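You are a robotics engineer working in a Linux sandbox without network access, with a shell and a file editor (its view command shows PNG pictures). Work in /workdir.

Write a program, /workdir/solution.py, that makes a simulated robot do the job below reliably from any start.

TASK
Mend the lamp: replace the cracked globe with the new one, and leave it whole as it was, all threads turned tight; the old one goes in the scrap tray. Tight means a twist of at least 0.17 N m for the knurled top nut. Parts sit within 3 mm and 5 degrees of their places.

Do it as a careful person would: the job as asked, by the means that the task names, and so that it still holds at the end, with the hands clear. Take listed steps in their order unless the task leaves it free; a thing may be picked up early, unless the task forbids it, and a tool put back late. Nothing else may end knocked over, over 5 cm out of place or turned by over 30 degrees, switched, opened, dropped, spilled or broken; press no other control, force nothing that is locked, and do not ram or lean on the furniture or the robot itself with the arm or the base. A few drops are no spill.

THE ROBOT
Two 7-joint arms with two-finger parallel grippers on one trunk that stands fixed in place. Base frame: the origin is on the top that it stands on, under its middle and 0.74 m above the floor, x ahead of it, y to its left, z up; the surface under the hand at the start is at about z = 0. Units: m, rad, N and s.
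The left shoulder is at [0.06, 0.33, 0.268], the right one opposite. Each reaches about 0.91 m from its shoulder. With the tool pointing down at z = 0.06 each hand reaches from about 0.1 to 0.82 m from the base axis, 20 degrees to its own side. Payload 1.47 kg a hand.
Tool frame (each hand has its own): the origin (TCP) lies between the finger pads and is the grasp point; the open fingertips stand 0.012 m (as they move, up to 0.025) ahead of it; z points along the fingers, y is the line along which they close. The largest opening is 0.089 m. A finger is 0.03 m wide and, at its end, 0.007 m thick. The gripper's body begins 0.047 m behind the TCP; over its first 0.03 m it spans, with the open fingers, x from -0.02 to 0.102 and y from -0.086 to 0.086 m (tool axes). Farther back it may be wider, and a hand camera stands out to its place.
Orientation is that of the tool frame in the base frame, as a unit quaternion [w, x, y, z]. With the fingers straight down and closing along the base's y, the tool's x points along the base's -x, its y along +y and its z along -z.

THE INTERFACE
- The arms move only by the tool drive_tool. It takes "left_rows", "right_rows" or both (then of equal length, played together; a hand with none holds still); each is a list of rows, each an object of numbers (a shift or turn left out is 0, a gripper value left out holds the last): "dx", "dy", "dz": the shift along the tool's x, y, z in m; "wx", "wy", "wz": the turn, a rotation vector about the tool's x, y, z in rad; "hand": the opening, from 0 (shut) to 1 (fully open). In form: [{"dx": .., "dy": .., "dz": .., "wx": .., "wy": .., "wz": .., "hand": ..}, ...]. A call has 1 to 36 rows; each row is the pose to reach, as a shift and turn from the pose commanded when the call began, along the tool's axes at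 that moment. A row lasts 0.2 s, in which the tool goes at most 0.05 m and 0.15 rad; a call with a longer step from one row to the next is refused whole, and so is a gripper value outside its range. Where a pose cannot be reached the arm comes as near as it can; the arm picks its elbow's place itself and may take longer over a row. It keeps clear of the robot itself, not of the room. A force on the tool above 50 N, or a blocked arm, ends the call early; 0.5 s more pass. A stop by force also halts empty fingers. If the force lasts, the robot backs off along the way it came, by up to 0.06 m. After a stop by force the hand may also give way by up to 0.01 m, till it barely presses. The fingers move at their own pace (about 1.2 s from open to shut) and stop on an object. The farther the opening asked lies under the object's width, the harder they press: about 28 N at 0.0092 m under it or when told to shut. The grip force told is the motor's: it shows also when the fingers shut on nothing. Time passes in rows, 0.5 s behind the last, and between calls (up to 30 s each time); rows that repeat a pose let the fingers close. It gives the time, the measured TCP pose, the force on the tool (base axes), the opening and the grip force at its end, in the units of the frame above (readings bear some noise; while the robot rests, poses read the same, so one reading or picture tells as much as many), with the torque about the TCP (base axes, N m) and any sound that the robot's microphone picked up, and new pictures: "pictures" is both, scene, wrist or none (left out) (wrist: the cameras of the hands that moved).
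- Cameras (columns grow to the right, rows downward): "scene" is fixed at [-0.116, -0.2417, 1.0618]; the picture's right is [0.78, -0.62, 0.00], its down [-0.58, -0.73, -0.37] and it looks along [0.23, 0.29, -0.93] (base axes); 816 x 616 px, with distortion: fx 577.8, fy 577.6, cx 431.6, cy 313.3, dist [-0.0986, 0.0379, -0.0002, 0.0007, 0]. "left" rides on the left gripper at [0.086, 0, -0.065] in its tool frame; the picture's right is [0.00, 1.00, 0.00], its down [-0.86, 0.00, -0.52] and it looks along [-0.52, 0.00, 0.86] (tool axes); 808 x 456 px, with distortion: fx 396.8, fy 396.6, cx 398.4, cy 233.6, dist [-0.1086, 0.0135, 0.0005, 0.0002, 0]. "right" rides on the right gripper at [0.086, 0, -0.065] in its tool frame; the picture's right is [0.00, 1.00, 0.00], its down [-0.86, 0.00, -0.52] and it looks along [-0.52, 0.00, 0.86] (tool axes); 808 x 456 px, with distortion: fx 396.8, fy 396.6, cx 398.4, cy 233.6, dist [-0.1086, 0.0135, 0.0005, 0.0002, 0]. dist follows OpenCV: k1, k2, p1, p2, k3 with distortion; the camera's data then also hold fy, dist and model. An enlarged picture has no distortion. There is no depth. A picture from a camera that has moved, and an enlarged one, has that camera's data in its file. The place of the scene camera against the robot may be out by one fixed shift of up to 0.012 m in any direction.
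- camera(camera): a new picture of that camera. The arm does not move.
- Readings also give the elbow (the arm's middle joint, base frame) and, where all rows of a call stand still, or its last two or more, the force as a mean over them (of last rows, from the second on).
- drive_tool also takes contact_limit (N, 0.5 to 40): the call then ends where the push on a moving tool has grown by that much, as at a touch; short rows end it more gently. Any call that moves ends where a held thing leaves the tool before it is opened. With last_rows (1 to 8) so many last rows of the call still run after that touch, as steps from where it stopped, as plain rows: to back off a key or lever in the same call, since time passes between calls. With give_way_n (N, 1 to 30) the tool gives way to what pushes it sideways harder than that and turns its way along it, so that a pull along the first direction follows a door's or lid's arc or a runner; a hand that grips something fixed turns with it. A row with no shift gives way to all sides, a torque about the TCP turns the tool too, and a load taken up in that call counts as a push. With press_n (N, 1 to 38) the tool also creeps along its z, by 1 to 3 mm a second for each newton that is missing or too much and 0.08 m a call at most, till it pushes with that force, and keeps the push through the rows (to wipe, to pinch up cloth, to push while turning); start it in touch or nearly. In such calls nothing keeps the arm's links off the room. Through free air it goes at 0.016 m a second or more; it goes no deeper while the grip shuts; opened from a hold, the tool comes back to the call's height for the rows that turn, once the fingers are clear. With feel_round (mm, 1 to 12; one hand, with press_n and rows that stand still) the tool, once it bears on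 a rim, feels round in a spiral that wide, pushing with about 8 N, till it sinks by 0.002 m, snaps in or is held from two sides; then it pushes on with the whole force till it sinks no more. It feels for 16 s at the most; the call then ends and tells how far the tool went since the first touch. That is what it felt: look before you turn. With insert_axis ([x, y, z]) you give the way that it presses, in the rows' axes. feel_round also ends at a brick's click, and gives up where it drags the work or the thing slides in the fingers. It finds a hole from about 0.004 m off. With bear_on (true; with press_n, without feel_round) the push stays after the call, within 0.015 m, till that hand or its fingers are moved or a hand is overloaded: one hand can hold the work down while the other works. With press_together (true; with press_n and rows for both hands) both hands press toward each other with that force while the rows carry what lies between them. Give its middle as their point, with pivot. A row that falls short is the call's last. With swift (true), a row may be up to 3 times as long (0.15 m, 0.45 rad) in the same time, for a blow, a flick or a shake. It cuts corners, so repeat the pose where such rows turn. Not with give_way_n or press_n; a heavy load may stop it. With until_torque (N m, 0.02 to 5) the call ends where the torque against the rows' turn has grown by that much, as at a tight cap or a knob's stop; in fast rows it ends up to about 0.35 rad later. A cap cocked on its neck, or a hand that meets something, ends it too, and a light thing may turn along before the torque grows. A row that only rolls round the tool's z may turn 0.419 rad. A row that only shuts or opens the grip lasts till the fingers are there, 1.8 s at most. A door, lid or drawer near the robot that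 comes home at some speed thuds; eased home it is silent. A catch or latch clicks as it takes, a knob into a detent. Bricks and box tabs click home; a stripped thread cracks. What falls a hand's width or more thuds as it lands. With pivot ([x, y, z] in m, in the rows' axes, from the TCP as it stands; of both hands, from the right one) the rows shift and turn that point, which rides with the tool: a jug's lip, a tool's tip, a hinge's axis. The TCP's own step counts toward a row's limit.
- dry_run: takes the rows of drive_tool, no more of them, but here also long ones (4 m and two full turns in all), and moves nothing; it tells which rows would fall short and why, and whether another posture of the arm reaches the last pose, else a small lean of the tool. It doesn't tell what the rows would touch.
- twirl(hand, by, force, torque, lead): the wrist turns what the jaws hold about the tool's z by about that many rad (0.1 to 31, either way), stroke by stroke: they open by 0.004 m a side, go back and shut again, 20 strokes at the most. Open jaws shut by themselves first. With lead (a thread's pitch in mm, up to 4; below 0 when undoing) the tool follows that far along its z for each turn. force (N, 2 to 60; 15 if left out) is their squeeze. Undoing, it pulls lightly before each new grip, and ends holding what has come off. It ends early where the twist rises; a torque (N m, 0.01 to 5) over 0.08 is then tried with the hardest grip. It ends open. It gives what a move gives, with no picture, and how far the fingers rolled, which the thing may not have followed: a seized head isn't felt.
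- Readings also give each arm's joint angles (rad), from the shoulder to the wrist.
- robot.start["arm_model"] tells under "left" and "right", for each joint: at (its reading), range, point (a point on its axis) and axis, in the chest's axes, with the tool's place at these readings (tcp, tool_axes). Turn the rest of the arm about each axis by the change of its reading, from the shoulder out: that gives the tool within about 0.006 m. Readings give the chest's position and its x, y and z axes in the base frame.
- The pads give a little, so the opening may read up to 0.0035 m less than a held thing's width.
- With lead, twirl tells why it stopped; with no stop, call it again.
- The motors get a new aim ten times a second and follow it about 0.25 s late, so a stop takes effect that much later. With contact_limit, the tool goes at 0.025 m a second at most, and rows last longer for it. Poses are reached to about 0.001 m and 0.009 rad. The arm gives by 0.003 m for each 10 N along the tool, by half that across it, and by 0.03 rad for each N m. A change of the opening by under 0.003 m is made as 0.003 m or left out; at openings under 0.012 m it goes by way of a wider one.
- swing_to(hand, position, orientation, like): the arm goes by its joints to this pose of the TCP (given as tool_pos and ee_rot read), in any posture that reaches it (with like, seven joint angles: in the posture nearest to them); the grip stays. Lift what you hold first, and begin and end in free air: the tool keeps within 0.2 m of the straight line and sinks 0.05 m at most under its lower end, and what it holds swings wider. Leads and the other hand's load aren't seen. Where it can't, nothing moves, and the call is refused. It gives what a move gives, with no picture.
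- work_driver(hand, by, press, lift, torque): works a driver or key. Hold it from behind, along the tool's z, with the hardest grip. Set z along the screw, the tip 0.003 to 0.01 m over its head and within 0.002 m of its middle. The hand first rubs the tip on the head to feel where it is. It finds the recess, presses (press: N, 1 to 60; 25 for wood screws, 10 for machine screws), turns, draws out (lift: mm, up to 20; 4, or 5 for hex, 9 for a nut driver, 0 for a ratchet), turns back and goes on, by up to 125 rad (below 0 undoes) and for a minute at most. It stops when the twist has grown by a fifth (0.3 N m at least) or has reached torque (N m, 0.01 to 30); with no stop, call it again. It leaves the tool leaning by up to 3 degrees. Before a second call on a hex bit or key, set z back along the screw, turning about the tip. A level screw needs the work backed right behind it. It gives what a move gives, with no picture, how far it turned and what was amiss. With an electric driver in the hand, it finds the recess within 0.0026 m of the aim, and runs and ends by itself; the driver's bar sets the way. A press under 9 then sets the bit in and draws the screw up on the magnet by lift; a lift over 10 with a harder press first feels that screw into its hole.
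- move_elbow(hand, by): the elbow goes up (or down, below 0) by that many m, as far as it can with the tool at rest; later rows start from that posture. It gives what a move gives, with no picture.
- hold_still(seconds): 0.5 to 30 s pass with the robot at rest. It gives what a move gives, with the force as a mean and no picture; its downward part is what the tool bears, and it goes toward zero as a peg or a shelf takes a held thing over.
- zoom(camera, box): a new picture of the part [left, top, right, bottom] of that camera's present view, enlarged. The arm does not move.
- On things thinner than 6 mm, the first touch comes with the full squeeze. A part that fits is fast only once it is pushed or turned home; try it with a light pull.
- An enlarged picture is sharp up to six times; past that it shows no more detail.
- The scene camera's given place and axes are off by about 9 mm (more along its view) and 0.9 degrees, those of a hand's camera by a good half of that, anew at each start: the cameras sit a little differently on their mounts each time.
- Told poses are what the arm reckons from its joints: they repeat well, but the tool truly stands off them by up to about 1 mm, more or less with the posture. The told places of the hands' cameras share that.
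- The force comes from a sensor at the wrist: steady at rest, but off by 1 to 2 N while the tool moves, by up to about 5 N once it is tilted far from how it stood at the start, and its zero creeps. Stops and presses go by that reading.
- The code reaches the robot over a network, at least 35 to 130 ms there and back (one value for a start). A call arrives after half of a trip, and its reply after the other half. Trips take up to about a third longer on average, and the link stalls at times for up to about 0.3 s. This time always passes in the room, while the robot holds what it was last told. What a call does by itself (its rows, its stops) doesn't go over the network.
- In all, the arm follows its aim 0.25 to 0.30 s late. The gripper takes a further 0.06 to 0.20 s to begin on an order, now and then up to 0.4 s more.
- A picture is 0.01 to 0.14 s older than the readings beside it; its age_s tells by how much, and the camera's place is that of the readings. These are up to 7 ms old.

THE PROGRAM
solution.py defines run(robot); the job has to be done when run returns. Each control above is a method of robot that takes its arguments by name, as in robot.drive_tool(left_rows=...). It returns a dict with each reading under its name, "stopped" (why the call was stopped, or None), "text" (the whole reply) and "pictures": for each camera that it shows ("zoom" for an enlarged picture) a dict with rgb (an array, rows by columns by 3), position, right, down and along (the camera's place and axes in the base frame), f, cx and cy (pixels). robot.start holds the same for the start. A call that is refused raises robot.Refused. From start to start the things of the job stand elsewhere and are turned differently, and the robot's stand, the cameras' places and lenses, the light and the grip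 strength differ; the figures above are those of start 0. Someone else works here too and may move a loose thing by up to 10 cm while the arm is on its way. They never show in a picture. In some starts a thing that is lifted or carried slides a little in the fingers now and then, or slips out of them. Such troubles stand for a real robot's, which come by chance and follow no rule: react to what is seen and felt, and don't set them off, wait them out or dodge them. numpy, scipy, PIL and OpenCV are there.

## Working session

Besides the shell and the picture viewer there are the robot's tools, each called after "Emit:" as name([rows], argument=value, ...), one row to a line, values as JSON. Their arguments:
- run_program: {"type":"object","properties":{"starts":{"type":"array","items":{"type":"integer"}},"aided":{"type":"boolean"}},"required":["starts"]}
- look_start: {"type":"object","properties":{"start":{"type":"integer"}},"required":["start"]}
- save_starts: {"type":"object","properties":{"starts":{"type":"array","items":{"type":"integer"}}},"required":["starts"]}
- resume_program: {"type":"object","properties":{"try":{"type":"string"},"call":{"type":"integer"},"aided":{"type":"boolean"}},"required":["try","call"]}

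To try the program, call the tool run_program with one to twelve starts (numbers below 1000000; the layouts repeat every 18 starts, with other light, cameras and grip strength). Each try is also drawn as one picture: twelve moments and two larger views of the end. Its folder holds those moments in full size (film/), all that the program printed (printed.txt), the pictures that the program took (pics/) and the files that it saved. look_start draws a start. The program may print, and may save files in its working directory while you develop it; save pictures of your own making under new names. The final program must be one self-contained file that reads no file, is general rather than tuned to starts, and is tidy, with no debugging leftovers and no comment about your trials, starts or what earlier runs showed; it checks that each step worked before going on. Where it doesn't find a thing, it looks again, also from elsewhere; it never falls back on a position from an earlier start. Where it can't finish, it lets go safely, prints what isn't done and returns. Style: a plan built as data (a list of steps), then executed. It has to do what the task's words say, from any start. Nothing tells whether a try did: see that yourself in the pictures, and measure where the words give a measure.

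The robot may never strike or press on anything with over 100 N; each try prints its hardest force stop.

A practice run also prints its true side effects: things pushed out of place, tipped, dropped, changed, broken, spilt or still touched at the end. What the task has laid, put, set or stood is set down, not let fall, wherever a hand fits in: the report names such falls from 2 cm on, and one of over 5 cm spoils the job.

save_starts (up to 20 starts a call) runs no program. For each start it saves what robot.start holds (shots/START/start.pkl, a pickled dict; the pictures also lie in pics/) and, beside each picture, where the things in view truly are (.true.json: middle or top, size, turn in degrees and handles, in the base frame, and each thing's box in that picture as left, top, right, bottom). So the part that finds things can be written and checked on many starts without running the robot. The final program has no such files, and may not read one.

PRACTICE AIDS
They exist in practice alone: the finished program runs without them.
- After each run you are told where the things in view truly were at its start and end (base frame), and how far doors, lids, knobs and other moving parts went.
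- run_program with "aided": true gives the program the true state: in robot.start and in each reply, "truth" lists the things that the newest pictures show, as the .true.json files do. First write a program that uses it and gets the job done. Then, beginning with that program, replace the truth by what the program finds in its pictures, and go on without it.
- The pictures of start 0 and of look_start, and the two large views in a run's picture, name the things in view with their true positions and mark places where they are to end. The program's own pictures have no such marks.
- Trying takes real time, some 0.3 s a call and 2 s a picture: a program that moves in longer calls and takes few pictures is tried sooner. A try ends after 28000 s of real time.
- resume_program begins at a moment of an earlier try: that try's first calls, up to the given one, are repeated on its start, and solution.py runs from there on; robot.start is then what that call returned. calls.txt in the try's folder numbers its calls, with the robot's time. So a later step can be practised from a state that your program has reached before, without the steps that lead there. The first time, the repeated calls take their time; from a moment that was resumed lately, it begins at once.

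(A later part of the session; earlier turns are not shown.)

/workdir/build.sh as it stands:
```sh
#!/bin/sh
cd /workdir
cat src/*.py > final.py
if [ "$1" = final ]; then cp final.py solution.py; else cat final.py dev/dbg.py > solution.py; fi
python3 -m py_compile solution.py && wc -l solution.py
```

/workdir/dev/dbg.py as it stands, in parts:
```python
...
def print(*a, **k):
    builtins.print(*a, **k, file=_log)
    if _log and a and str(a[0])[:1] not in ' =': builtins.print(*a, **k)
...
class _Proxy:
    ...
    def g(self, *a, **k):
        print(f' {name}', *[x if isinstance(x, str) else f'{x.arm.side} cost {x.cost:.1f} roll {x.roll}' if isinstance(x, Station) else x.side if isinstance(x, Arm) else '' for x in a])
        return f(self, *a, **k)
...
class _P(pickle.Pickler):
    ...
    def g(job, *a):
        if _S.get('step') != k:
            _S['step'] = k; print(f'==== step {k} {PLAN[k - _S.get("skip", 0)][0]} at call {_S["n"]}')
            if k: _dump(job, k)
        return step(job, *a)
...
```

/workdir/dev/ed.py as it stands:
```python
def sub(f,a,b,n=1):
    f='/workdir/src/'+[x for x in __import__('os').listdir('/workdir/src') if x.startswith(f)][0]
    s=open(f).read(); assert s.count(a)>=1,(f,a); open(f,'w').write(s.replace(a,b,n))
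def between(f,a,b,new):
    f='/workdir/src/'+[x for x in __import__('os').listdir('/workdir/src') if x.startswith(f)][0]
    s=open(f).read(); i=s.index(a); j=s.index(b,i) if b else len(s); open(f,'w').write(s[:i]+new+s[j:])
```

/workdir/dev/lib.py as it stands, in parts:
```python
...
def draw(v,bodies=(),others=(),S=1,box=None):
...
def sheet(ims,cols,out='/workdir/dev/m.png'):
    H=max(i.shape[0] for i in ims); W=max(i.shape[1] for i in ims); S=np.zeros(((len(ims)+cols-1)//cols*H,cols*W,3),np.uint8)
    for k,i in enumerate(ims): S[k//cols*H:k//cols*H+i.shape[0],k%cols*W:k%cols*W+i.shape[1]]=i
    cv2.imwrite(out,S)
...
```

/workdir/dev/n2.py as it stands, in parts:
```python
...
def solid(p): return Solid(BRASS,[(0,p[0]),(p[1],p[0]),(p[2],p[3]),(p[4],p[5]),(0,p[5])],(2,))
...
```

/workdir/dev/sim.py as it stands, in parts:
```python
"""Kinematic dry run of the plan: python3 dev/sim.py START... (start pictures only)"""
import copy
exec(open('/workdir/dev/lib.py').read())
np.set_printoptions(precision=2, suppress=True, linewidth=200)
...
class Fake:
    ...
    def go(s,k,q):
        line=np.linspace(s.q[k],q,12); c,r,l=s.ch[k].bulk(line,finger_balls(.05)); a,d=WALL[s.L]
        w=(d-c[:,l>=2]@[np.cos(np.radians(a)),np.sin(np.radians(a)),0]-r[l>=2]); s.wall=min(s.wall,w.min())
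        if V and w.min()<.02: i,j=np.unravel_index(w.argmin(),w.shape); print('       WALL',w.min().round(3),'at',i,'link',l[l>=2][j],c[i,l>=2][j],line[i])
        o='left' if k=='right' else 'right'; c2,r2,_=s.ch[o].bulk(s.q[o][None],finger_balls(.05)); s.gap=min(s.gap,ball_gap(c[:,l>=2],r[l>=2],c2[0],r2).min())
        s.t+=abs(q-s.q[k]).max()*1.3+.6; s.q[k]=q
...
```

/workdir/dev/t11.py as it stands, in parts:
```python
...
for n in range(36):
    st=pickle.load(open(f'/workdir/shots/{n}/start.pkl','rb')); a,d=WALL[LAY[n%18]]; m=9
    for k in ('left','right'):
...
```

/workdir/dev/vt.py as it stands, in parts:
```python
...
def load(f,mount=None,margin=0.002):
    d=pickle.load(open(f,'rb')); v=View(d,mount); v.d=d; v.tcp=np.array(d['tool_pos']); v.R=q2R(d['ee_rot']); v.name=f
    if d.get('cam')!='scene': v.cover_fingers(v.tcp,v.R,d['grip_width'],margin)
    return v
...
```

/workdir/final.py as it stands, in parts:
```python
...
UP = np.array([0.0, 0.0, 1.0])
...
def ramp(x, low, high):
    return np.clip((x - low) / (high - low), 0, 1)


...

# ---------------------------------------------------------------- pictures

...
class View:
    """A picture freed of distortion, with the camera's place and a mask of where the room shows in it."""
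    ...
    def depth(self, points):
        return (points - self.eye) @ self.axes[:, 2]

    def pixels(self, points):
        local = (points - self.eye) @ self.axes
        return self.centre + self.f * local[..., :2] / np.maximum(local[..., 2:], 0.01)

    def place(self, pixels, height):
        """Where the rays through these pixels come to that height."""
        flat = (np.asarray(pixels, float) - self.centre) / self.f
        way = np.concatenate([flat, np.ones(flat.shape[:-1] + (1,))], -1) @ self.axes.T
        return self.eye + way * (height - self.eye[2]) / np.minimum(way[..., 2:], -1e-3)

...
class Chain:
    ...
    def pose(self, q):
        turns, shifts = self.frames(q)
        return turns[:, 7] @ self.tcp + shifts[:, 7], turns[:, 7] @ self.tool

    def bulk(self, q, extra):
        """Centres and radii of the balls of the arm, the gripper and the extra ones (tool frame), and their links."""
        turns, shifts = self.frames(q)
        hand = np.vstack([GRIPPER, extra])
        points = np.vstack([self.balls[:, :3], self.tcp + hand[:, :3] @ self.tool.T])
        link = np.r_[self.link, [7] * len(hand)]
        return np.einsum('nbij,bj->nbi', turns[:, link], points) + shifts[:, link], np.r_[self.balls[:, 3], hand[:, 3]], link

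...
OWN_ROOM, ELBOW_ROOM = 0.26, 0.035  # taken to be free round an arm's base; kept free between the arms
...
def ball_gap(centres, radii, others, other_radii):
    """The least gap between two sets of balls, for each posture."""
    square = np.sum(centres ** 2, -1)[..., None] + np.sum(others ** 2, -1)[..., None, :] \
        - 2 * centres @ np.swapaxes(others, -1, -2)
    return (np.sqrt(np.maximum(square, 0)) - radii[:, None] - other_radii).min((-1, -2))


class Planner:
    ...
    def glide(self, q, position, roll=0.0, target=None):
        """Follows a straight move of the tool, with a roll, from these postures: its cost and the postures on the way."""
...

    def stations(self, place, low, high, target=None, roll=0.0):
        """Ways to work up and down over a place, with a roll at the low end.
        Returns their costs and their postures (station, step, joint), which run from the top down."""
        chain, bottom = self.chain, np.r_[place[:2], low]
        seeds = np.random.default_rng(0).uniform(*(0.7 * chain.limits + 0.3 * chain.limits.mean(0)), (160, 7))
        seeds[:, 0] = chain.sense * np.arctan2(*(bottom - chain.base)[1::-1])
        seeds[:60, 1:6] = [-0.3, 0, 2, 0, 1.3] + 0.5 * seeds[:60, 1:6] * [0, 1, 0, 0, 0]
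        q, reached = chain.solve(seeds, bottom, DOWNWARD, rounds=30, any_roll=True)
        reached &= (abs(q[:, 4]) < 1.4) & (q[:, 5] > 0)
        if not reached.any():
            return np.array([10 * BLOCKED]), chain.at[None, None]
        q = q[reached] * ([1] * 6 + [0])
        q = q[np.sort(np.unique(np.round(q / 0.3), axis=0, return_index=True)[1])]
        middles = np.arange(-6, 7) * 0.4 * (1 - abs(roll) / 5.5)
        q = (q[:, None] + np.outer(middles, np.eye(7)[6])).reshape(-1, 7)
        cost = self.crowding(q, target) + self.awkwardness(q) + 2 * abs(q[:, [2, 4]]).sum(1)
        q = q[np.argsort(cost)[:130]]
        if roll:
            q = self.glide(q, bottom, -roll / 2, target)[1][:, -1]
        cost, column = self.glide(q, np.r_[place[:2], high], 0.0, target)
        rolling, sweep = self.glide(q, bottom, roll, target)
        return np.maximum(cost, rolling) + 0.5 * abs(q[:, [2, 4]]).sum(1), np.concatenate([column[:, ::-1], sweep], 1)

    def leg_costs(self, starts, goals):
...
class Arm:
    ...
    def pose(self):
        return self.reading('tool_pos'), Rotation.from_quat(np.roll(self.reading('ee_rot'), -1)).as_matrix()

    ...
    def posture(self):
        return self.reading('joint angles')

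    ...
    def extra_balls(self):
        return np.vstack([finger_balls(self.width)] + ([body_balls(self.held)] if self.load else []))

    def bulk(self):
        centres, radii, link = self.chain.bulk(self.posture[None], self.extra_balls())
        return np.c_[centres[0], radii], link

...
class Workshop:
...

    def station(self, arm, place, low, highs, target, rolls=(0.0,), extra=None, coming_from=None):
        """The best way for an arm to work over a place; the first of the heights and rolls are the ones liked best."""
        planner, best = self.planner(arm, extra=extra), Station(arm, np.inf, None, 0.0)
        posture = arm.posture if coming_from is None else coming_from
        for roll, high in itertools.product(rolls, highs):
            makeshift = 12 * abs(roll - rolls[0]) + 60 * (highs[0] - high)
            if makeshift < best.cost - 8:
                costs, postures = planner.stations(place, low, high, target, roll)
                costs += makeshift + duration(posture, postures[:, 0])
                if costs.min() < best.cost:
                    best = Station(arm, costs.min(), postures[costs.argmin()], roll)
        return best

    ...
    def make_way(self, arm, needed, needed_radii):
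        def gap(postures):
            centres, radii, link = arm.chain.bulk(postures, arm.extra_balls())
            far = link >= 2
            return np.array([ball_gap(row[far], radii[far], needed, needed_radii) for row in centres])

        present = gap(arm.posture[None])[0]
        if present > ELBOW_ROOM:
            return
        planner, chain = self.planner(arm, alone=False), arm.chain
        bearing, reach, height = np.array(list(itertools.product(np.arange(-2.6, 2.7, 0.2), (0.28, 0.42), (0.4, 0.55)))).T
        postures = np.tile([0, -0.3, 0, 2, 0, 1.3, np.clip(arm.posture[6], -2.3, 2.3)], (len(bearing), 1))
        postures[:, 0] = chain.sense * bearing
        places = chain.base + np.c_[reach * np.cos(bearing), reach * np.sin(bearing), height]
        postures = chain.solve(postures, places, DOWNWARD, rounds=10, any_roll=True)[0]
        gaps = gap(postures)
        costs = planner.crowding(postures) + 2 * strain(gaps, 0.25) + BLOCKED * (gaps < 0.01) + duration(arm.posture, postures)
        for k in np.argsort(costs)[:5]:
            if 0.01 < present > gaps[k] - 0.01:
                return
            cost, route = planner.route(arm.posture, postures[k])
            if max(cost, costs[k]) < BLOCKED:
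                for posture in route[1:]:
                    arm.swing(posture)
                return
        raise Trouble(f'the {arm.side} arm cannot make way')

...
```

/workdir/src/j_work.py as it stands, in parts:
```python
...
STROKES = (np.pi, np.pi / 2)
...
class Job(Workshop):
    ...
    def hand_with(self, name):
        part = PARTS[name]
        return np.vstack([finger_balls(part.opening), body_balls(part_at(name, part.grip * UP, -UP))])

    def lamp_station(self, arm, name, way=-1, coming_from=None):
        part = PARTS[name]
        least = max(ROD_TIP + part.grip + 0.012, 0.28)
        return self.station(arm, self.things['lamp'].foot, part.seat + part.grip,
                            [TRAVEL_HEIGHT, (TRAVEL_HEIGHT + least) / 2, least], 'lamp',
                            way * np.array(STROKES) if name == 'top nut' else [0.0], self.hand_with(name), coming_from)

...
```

View /workdir/runs/024_start37/film.png

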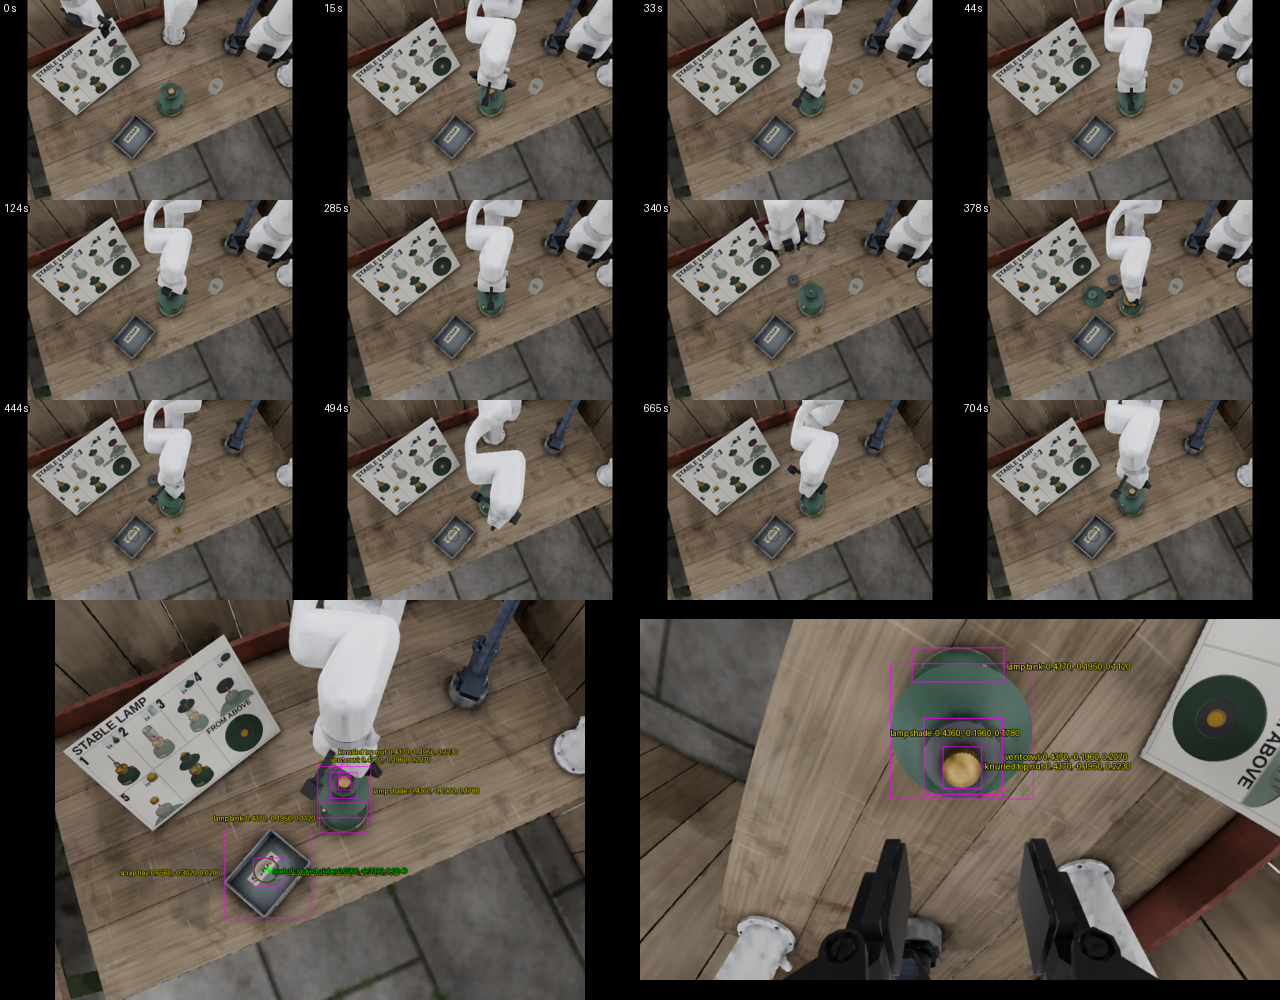

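```bash
cd /workdir; cat > dev/w1.py <<'E'
exec(open('/workdir/dev/lib.py').read())
ims=[]
for n,(a,d) in [(1,(225,.33)),(2,(225,.33)),(9,(180,.12)),(13,(180,.29)),(31,(180,.29)),(27,(180,.12))]:
    f=f'/workdir/shots/{n}/start.pkl'
    if not os.path.exists(f): continue
    s=pickle.load(open(f,'rb')); v=View(s['pictures']['scene']); im=draw.__globals__['cv2'].cvtColor(np.clip(v.tones**2-4,0,255).astype(np.uint8),cv2.COLOR_RGB2BGR).copy()
    im=np.clip(im*1.5,0,255).astype(np.uint8)
    nrm=np.array([np.cos(np.radians(a)),np.sin(np.radians(a)),0]); t=np.cross(UP,nrm)
    for dd,z,c in [(d,0,(0,255,0)),(d+.1,-.74,(255,255,0)),(d+.2,-.74,(255,0,255)),(d+.3,-.74,(0,255,255))]:
        P=dd*nrm+z*UP+np.outer(np.linspace(-2,2,120),t)
        for u in v.pixels(P)[v.depth(P)>.1]: cv2.circle(im,tuple(u.astype(int)),1,c,-1)
    cv2.putText(im,str(n),(5,20),0,.7,(255,255,255),2); ims.append(cv2.resize(im,None,fx=.75,fy=.75))
sheet(ims,3)
E
python3 dev/w1.py
```

```text
(no output)
```

View /workdir/dev/m.png

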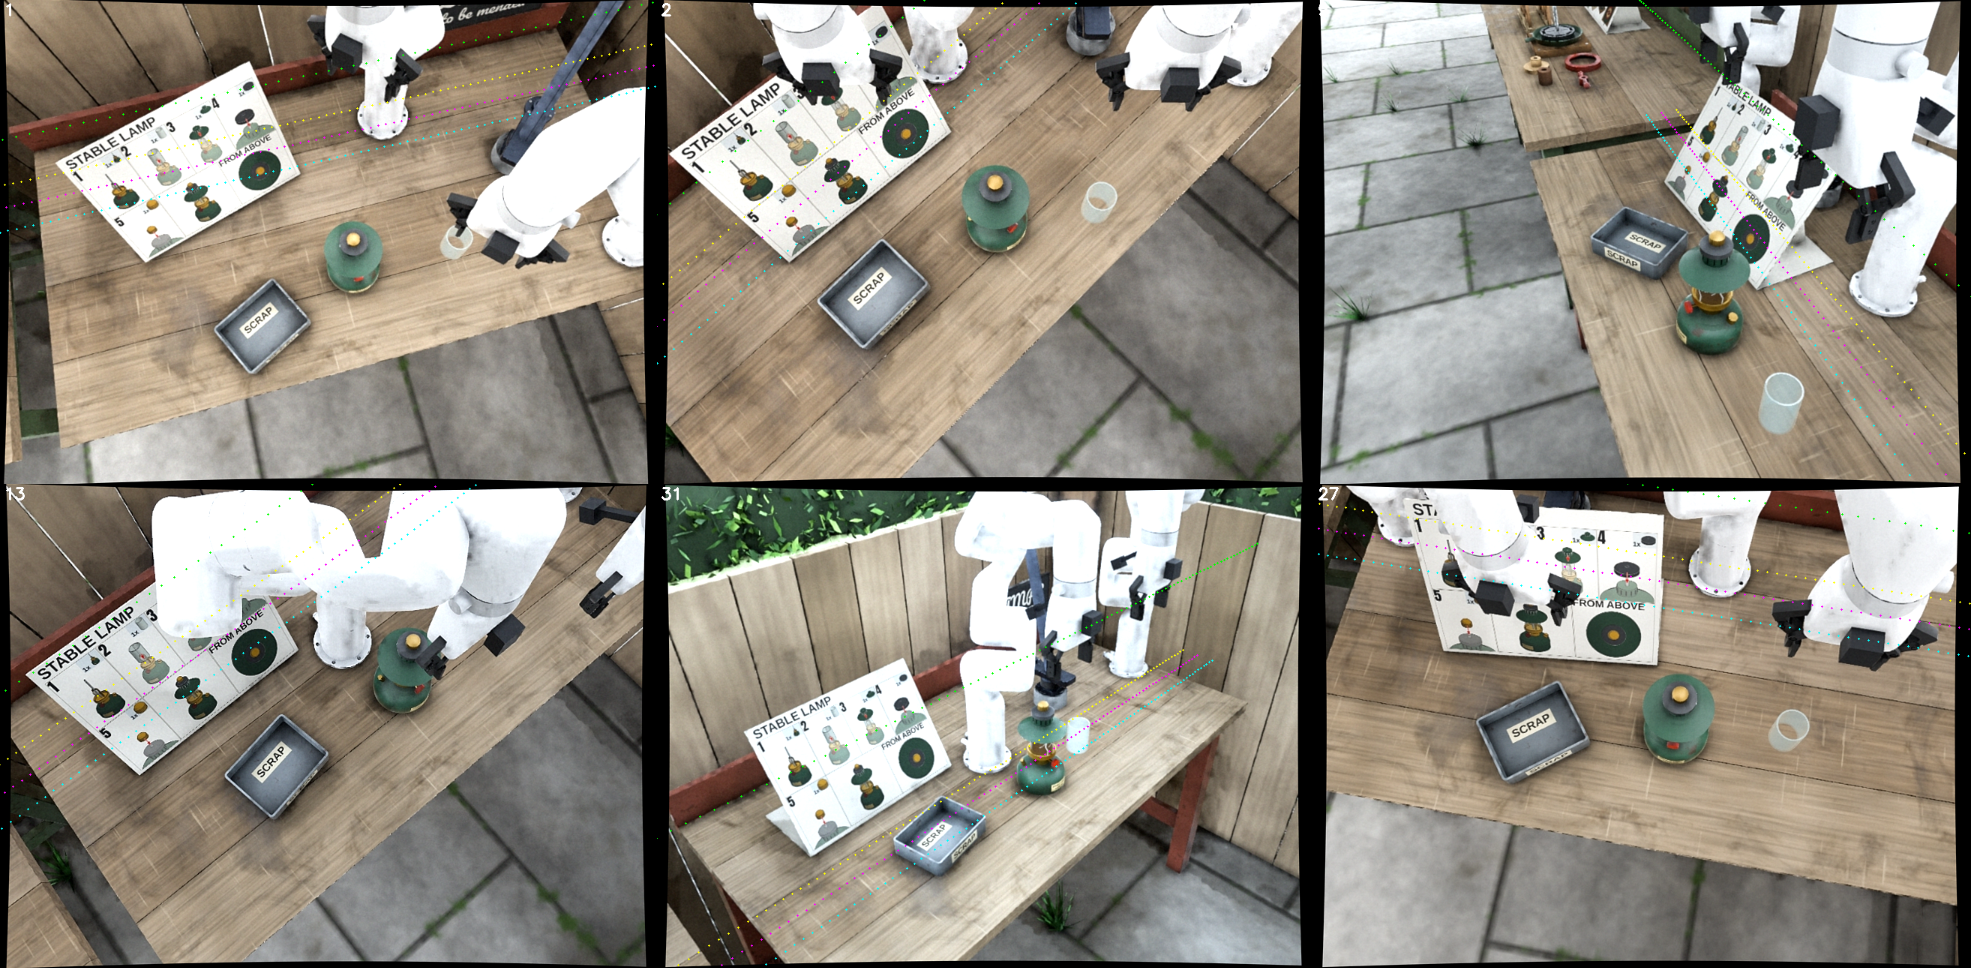

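```bash
cd /workdir; cat > dev/w2.py <<'E'
exec(open('/workdir/dev/lib.py').read())
s=pickle.load(open('/workdir/shots/31/start.pkl','rb')); v=View(s['pictures']['scene']); print(v.eye)
P=lambda x,y:np.array([(x-657)/.75,(y-484)/.75])
print('side foot',v.place([P(1195,843),P(1297,893)],-.74))
for h in (.4,.5,.55,.6,.65,.7): print(h,'side top',v.place([P(1200,497),P(1297,513)],h).round(2).tolist(),'back top',v.place([P(670,590),P(950,512)],h).round(2).tolist())
print('bench corners',v.place([P(1247,702),P(668,826),P(960,960)],0))
E
python3 dev/w2.py
```

```text
[ 0.9363 -1.1743  0.9579]
side foot [[ 0.3218  0.5371 -0.74  ]
 [ 0.7135  0.5738 -0.74  ]]
0.4 side top [[-0.21, 1.09, 0.4], [0.16, 1.12, 0.4]] back top [[-0.68, -0.76, 0.4], [-0.74, 0.25, 0.4]]
0.5 side top [[-0.0, 0.69, 0.5], [0.3, 0.71, 0.5]] back top [[-0.39, -0.83, 0.5], [-0.44, -0.01, 0.5]]
0.55 side top [[0.1, 0.48, 0.55], [0.37, 0.5, 0.55]] back top [[-0.24, -0.87, 0.55], [-0.29, -0.13, 0.55]]
0.6 side top [[0.2, 0.28, 0.6], [0.44, 0.3, 0.6]] back top [[-0.1, -0.91, 0.6], [-0.14, -0.26, 0.6]]
0.65 side top [[0.3, 0.08, 0.65], [0.51, 0.09, 0.65]] back top [[0.05, -0.94, 0.65], [0.01, -0.39, 0.65]]
0.7 side top [[0.41, -0.13, 0.7], [0.58, -0.11, 0.7]] back top [[0.19, -0.98, 0.7], [0.16, -0.52, 0.7]]
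bench corners [[ 0.3989  0.4435 -0.    ]
 [-0.3117 -1.0239  0.    ]
 [ 0.4327 -0.7781  0.    ]]
```

```bash
cd /workdir; cat dev/t11.py; python3 dev/t11.py 2>&1 | tail -50 | tr '\n' ';'
```

```text
exec(open('/workdir/dev/lib.py').read())
LAY={**{k:'A' for k in (0,3,10,16,17)},**{k:'B' for k in (1,2,4,6,7,8,11,14,15)},5:'C',9:'D',12:'E',13:'F'}
WALL={'A':(0,.63),'C':(0,.63),'B':(225,.33),'D':(180,.12),'E':(180,.44),'F':(180,.29)}
out={}
for n in range(36):
    st=pickle.load(open(f'/workdir/shots/{n}/start.pkl','rb')); a,d=WALL[LAY[n%18]]; m=9
    for k in ('left','right'):
        c,r,l=Chain(st,k).bulk(np.array(st[k+'_joint angles'])[None],finger_balls(.05))
        m=min(m,(d-c[0,l>=2]@[np.cos(np.radians(a)),np.sin(np.radians(a)),0]-r[l>=2]).min())
    out.setdefault(LAY[n%18],[]).append(round(float(m),3))
print(out)
{'A': [0.187, 0.24, 0.248, 0.248, 0.186, 0.247, 0.105, 0.179, 0.206, 0.236], 'B': [-0.063, 0.086, 0.113, -0.047, 0.081, -0.089, -0.075, -0.089, -0.051, -0.092, -0.076, 0.084, 0.067, 0.077, -0.078, 0.073, 0.081, -0.064], 'C': [0.193, 0.251], 'D': [0.066, 0.072], 'E': [0.334, 0.388], 'F': [0.195, 0.192]};
```

```bash
cd /workdir; python3 - <<'E'
exec(open('dev/ed.py').read())
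sub('g',"+ 250 * np.maximum(0.03 - ground, 0) \\","+ np.interp(ground, (-0.3, -0.02, 0.03), (60, 22, 0)) \\")
s=open('dev/sim.py').read()
s=s.replace("w=(d-c[:,l>=2]@[np.cos(np.radians(a)),np.sin(np.radians(a)),0]-r[l>=2]);","w=np.minimum(d+.1-c[:,l>=2]@[np.cos(np.radians(a)),np.sin(np.radians(a)),0],SIDE[s.L]-c[:,l>=2]@[np.sin(np.radians(a)),-np.cos(np.radians(a)),0])-r[l>=2];")
s=s.replace("V='-v'","SIDE=dict(A=.9,B=.4,C=1.,D=1.15,E=1.,F=.55)\nV='-v'")
s=s.replace("s.gap=min(s.gap,ball_gap(c[:,l>=2],r[l>=2],c2[0],r2).min())","g=ball_gap(c[:,l>=2],r[l>=2],c2[0],r2); s.gap=min(s.gap,g.min())\n        if V and g.min()<.005: print('       ARMS',g.round(3))")
open('dev/sim.py','w').write(s)
E
./build.sh; export OMP_NUM_THREADS=1; (python3 dev/sim.py 1 2 4 13 > dev/o1.txt 2>&1 &  python3 dev/sim.py 30 12 -v > dev/o2.txt 2>&1; wait); cat dev/o1.txt; grep -B3 -A2 "ARMS" dev/o2.txt | cut -c1-200; grep " sim " dev/o2.txt
```

```text
1632 solution.py
--- 1 B
The lamp is mended.
  sim 389 cpu 24 MB 177 wall 0.019 arms 0.029 |1r|0r|9rrr@ nut(20,-6)|1rrr|5rr@cowl(58,-14)|1rr|5r@hade(46,-38)|3r|7r@lobe(66,-30)|14lr|1r|5r|3r|5r|1r|5r|1r|3r|0r
--- 2 B
The lamp is mended.
  sim 400 cpu 27 MB 180 wall 0.012 arms 0.033 |3rr|0r|11rr@ nut(61,-26)|1r|3rrr@cowl(17,1)|1rrrrr|5rrr@hade(28,-11)|1rr|2r@lobe(59,-43)|14lr|1r|2r|1r|8r|1r|7r|4r|3r|0r
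--- 4 B
The lamp is mended.
  sim 381 cpu 25 MB 180 wall 0.066 arms 0.063 |3r|0r|7r@ nut(56,-27)|1r|7r@cowl(50,-33)|1r|2r@hade(37,-36)|1r|5r@lobe(65,-44)|14lrr|1r|2r|1r|6r|1r|4r|1r|4r|0r
--- 13 F
The lamp is mended.
  sim 402 cpu 34 MB 180 wall 0.087 arms 0.010 |27l|26l|3l@ nut(37,-3)|17ll|2ll@cowl(28,-3)|22l|2ll@hade(34,-15)|37r|2r@lobe(19,-61)|19lrr|36r|2r|32r|8r|30rrrrr|2l|29rrrrl|29lll|26l
     swing left [-0.3   0.11  0.55] [2.6  0.14 0.   0.87 0.   2.12 2.28]
     swing right [0.27 0.07 0.5 ] [ 1.35  0.05 -0.17  1.2  -0.15  1.88  2.38]
     swing right [0.07 0.15 0.34] [ 1.38  0.01  0.17  1.71 -0.    1.42  2.39]
       ARMS [ 0.01  0.01  0.   -0.   -0.01 -0.01 -0.02 -0.02 -0.03 -0.03 -0.04 -0.04]
       ARMS [-0.04 -0.04 -0.03 -0.03 -0.02 -0.02 -0.01 -0.01 -0.    0.    0.01  0.01]
   travel right 14.14182380279276 None
     swing left [-0.11  0.32  0.55] [ 2.71 -0.66  0.12  1.59  0.1   2.21  1.7 ]
--
   travel right 12.74551336305404 cowl
     swing left [0.41 0.57 0.55] [-0.6   0.14  0.    0.87  0.    2.12  2.28]
     swing right [0.07 0.15 0.34] [ 1.35  0.01  0.21  1.71 -0.    1.42 -2.41]
       ARMS [0.04 0.03 0.03 0.02 0.02 0.01 0.01 0.01 0.01 0.01 0.   0.  ]
       ARMS [0.   0.   0.01 0.01 0.01 0.01 0.01 0.01 0.02 0.02 0.02 0.02]
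   travel right 20.762633270571058 None
     swing left [0.29 0.68 0.55] [-1.    0.14  0.    0.87  0.    2.12  2.28]
  sim 453 cpu 56 MB 190 wall 0.179 arms -0.044 |12rr|8r|39r@ nut(25,15)|1r|24r@cowl(22,9)|1r|26lrrr@hade(20,28)|14rrr|5llllr@lobe(16,-8)|27lr|13lllllr|24lllllrr|13lllllrr|14lllllr|13lr|21lr|21lllrr|11rr|9r
  sim 416 cpu 43 MB 196 wall 0.179 arms 0.017 |13lrrr|9r|17rr@ nut(26,22)|2rr|17r@cowl(23,9)|0r|26lrr@hade(20,30)|14rrr|5llllr@lobe(15,-7)|17lr|13lllr|26lrr|13rr|12lr|1r|7rr|10rr|11rr|9r
```

```bash
cd /workdir; python3 - <<'E'
exec(open('dev/ed.py').read())
sub('g','''    def stations(self, place, low, high, target=None, roll=0.0):
        """Ways to work up and down over a place, with a roll at the low end.''','''    def stations(self, place, low, high, target=None, roll=0.0, aside=0.0):
        """Ways to work up and down over a place, with a roll at the low end and a step aside at the top.''')
sub('g','''        return np.maximum(cost, rolling) + 0.5 * abs(q[:, [2, 4]]).sum(1), np.concatenate([column[:, ::-1], sweep], 1)
''','''        top, axes = chain.pose(column[:, -1])
        stepping, step = self.glide(column[:, -1], top - aside * axes[..., 0], 0.0, target)
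        cost = np.max([cost, rolling, stepping], 0) + 0.5 * abs(q[:, [2, 4]]).sum(1)
        return cost, np.concatenate([column[:, ::-1], sweep, step[:, -1:]], 1)
''')
sub('i',"extra=None, coming_from=None):","extra=None, coming_from=None, aside=0.0):")
sub('i',"planner.stations(place, low, high, target, roll)","planner.stations(place, low, high, target, roll, aside)")
sub('j',"""                            way * np.array(STROKES) if name == 'top nut' else [0.0], self.hand_with(name), coming_from)""",
"""                            way * np.array(STROKES) if name == 'top nut' else [0.0], self.hand_with(name), coming_from,
                            part.solid.radius * (name not in self.stack))""")
between('i',"        def gap(postures):","        if present > ELBOW_ROOM",'''        def gap(postures, others=needed, other_radii=needed_radii, first_link=2):
            centres, radii, link = arm.chain.bulk(postures, arm.extra_balls())
            far = link >= first_link
            return np.array([ball_gap(row[far], radii[far], others, other_radii) for row in centres])

        present = gap(arm.posture[None])[0]
''')
sub('i',"""        for k in np.argsort(costs)[:5]:""","""        over_things = np.array([np.r_[thing.foot[:2], z] for thing in self.things.values() for z in (0.42, 0.56)])
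        costs += 15 * ramp(gap(postures, over_things, 0.1, 4), 0.1, 0)
        for k in np.argsort(costs)[:5]:""")
E
./build.sh; export OMP_NUM_THREADS=1; (python3 dev/sim.py 1 2 13 31 9 27 > dev/o1.txt 2>&1 &  python3 dev/sim.py 30 12 0 3 17 5 > dev/o2.txt 2>&1; wait); grep -v mended dev/o1.txt dev/o2.txt -h
```

```text
1638 solution.py
--- 1 B
  sim 389 cpu 28 MB 178 wall 0.019 arms 0.029 |1r|0r|9rrr@ nut(20,-6)|1rrr|5rr@cowl(58,-14)|1rr|5r@hade(46,-38)|3r|7r@lobe(66,-30)|14lr|1r|5r|3r|5r|1r|5r|1r|3r|0r
--- 2 B
  sim 400 cpu 34 MB 181 wall 0.012 arms 0.033 |3rr|0r|11rr@ nut(61,-26)|1r|3rrr@cowl(17,1)|1rrrrr|5rrr@hade(28,-11)|1rr|2r@lobe(59,-43)|14lr|1r|2r|1r|8r|1r|7r|4r|3r|0r
--- 13 F
  sim 377 cpu 44 MB 181 wall 0.087 arms 0.016 |27l|26l|3l@ nut(37,-3)|17ll|2ll@cowl(28,-3)|22l|2ll@hade(34,-15)|37r|2r@lobe(19,-61)|19lrr|36r|2r|34r|3r|29rrrrr|6rrrrrr|36r|37rrr|33r
--- 31 F
  sim 384 cpu 39 MB 181 wall 0.041 arms 0.026 |22l|21l|4l@ nut(20,-0)|23l|2l@cowl(29,-5)|24l|3l@hade(35,-17)|39lr|2r@lobe(19,-62)|10rr|36r|2r|34r|3r|30r|2l|31rl|25l|22l
--- 9 D
  sim 394 cpu 38 MB 185 wall 0.124 arms 0.039 |3l|0l|17l@ nut(31,54)|2l|18l@cowl(49,46)|1l|12llll@hade(29,42)|2l|15ll@lobe(47,3)|6ll|3l|8l|5llll|8l|1l|10llll|4l|5l|2l
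--- 27 D
  sim 405 cpu 36 MB 188 wall 0.125 arms 0.049 |3l|1l|20rl@ nut(49,19)|2l|17llll@cowl(46,42)|4llll|13llll@hade(26,46)|2l|4lll@lobe(46,3)|5llll|2l|10l|5llll|16l|1l|15l|3l|4l|1l
--- 30 E
  sim 415 cpu 54 MB 192 wall 0.154 arms 0.018 |12rr|8r|39r@ nut(25,15)|1r|24r@cowl(22,9)|1r|26lrrr@hade(20,28)|14rrr|5llllr@lobe(16,-8)|27lr|14llr|25lrr|3rr|13r|2r|22r|9r|11rr|9r
--- 12 E
  sim 416 cpu 60 MB 197 wall 0.179 arms 0.017 |13lrrr|9r|17rr@ nut(26,22)|2rr|17r@cowl(23,9)|0r|26lrr@hade(20,30)|14rrr|5llllr@lobe(15,-7)|17lr|13lllr|26lrr|13rr|12lr|1r|7rr|10rr|11rr|9r
--- 0 A
  sim 386 cpu 41 MB 197 wall 0.332 arms 0.015 |1l|0l|7l@ nut(22,7)|1l|11l@cowl(29,4)|1l|13rl@hade(31,-9)|1l|47l@lobe(23,25)|22rrl|2l|1l|1l|7l|1l|7l|1l|3l|0l
--- 3 A
  sim 376 cpu 41 MB 197 wall 0.082 arms 0.008 |2l|0l|12l@ nut(11,-20)|1l|18rl@cowl(32,-21)|2l|15rl@hade(1,-17)|2l|31l@lobe(14,15)|2l|2l|3l|1l|6l|2l|14l|1l|1l|0l
--- 17 A
  sim 380 cpu 42 MB 197 wall 0.079 arms 0.013 |3l|0l|11l@ nut(20,7)|1l|14rl@cowl(29,-15)|1l|14rrrrl@hade(1,-17)|2l|20l@lobe(24,23)|15l|2l|2l|1l|5l|2l|12l|2l|3l|1l
--- 5 C
  sim 396 cpu 44 MB 197 wall 0.294 arms 0.015 |17rl|15l|13rl@ nut(26,-17)|12l|14l@cowl(23,-26)|13l|4rl@hade(26,-3)|6l|10l@lobe(24,16)|18rrl|1ll|4l|1l|14ll|1rrrrl|8l|4l|5ll|3l
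```

Emit:
run_program(starts=[36,49,55], aided=true)

```text
start 36: the program ran to its end; ended at 560 s after 333 calls; force stops 0; side effects: none; picture: runs/036_start36/film.png
truly, at the start (base frame, m): new globe middle [0.056, -0.193, 0.04], turned -172.0 degrees; lamp shade middle [0.13, -0.05, 0.179], turned -90.0 degrees; vent cowl middle [0.13, -0.05, 0.207], turned -90.0 degrees; knurled top nut middle [0.13, -0.05, 0.224], turned -90.0 degrees; scrap tray top [0.231, 0.236, 0.004], turned -117.0 degrees; lamp leaflet middle [0.466, 0.205, 0.133], turned -90.0 degrees
truly, at the end (base frame, m): new globe middle [0.129, -0.047, 0.134], turned 95.0 degrees; lamp shade middle [0.129, -0.047, 0.178], turned 153.0 degrees; vent cowl middle [0.129, -0.047, 0.207], turned 117.0 degrees; knurled top nut middle [0.129, -0.048, 0.223], turned -33.0 degrees; cracked globe middle [0.229, 0.234, 0.044], turned 25.0 degrees; scrap tray top [0.231, 0.236, 0.004], turned -117.0 degrees; lamp tank middle [0.129, -0.048, 0.112], turned -158.0 degrees; scrap tray middle [0.231, 0.236, 0.02], turned -117.0 degrees
find the lamp, the scrap tray and the new globe: the left camera is set
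The lamp is mended.
real 1166 cpu 52 sim 560.0 pics 39 MB 391

start 49: the program ran to its end; ended at 629 s after 369 calls; force stops 0; side effects: none; picture: runs/036_start49/film.png
truly, at the start (base frame, m): new globe middle [0.203, -0.129, 0.04], turned 165.0 degrees; lamp shade middle [0.22, -0.3, 0.179], turned 90.0 degrees; vent cowl middle [0.22, -0.3, 0.207], turned 90.0 degrees; knurled top nut middle [0.22, -0.3, 0.224], turned 90.0 degrees; cracked globe middle [0.22, -0.3, 0.134], turned 90.0 degrees; scrap tray top [0.195, -0.609, 0.004], turned 100.0 degrees; lamp tank middle [0.22, -0.3, 0.112], turned 90.0 degrees
truly, at the end (base frame, m): new globe middle [0.226, -0.301, 0.134], turned -12.0 degrees; lamp shade middle [0.226, -0.3, 0.178], turned 17.0 degrees; vent cowl middle [0.225, -0.301, 0.207], turned -106.0 degrees; knurled top nut middle [0.226, -0.301, 0.223], turned 54.0 degrees; cracked globe middle [0.196, -0.608, 0.044], turned 68.0 degrees; lamp tank middle [0.226, -0.301, 0.112], turned 6.0 degrees; scrap tray middle [0.195, -0.609, 0.02], turned 100.0 degrees
find the lamp, the scrap tray and the new globe: the left camera is set
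put the cracked globe in the scrap tray: the right camera is set
put the cowl back: the right arm took another posture than planned
The lamp is mended.
real 1286 cpu 64 sim 628.8 pics 42 MB 416

start 55: the program ran to its end; ended at 626 s after 395 calls; force stops 0; side effects: none; picture: runs/036_start55/film.png
truly, at the start (base frame, m): new globe middle [0.28, -0.021, 0.04], turned 173.0 degrees; lamp shade middle [0.438, -0.198, 0.179], turned 135.0 degrees; vent cowl middle [0.438, -0.198, 0.207], turned 135.0 degrees; knurled top nut middle [0.438, -0.198, 0.224], turned 135.0 degrees; cracked globe middle [0.438, -0.198, 0.134], turned 135.0 degrees; scrap tray top [0.656, -0.302, 0.004], turned 162.0 degrees; lamp leaflet middle [0.44, -0.611, 0.133], turned 152.0 degrees; lamp tank middle [0.438, -0.198, 0.112], turned 135.0 degrees
truly, at the end (base frame, m): new globe middle [0.46, -0.184, 0.134], turned -9.0 degrees; lamp shade middle [0.46, -0.184, 0.178], turned 149.0 degrees; vent cowl middle [0.459, -0.184, 0.207], turned 124.0 degrees; knurled top nut middle [0.459, -0.185, 0.223], turned -177.0 degrees; cracked globe middle [0.655, -0.301, 0.044], turned -60.0 degrees; scrap tray top [0.656, -0.302, 0.004], turned 162.0 degrees; lamp tank middle [0.459, -0.185, 0.112], turned -150.0 degrees; scrap tray middle [0.656, -0.302, 0.02], turned 162.0 degrees
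find the lamp, the scrap tray and the new globe: the right camera is set
unscrew the top nut and set it aside: the fingers did not shut on the top nut
unscrew the top nut and set it aside: the top nut does not come off
run the top nut down: the fingers did not shut on the top nut
The lamp is mended.
real 1361 cpu 55 sim 626.1 pics 45 MB 378
```

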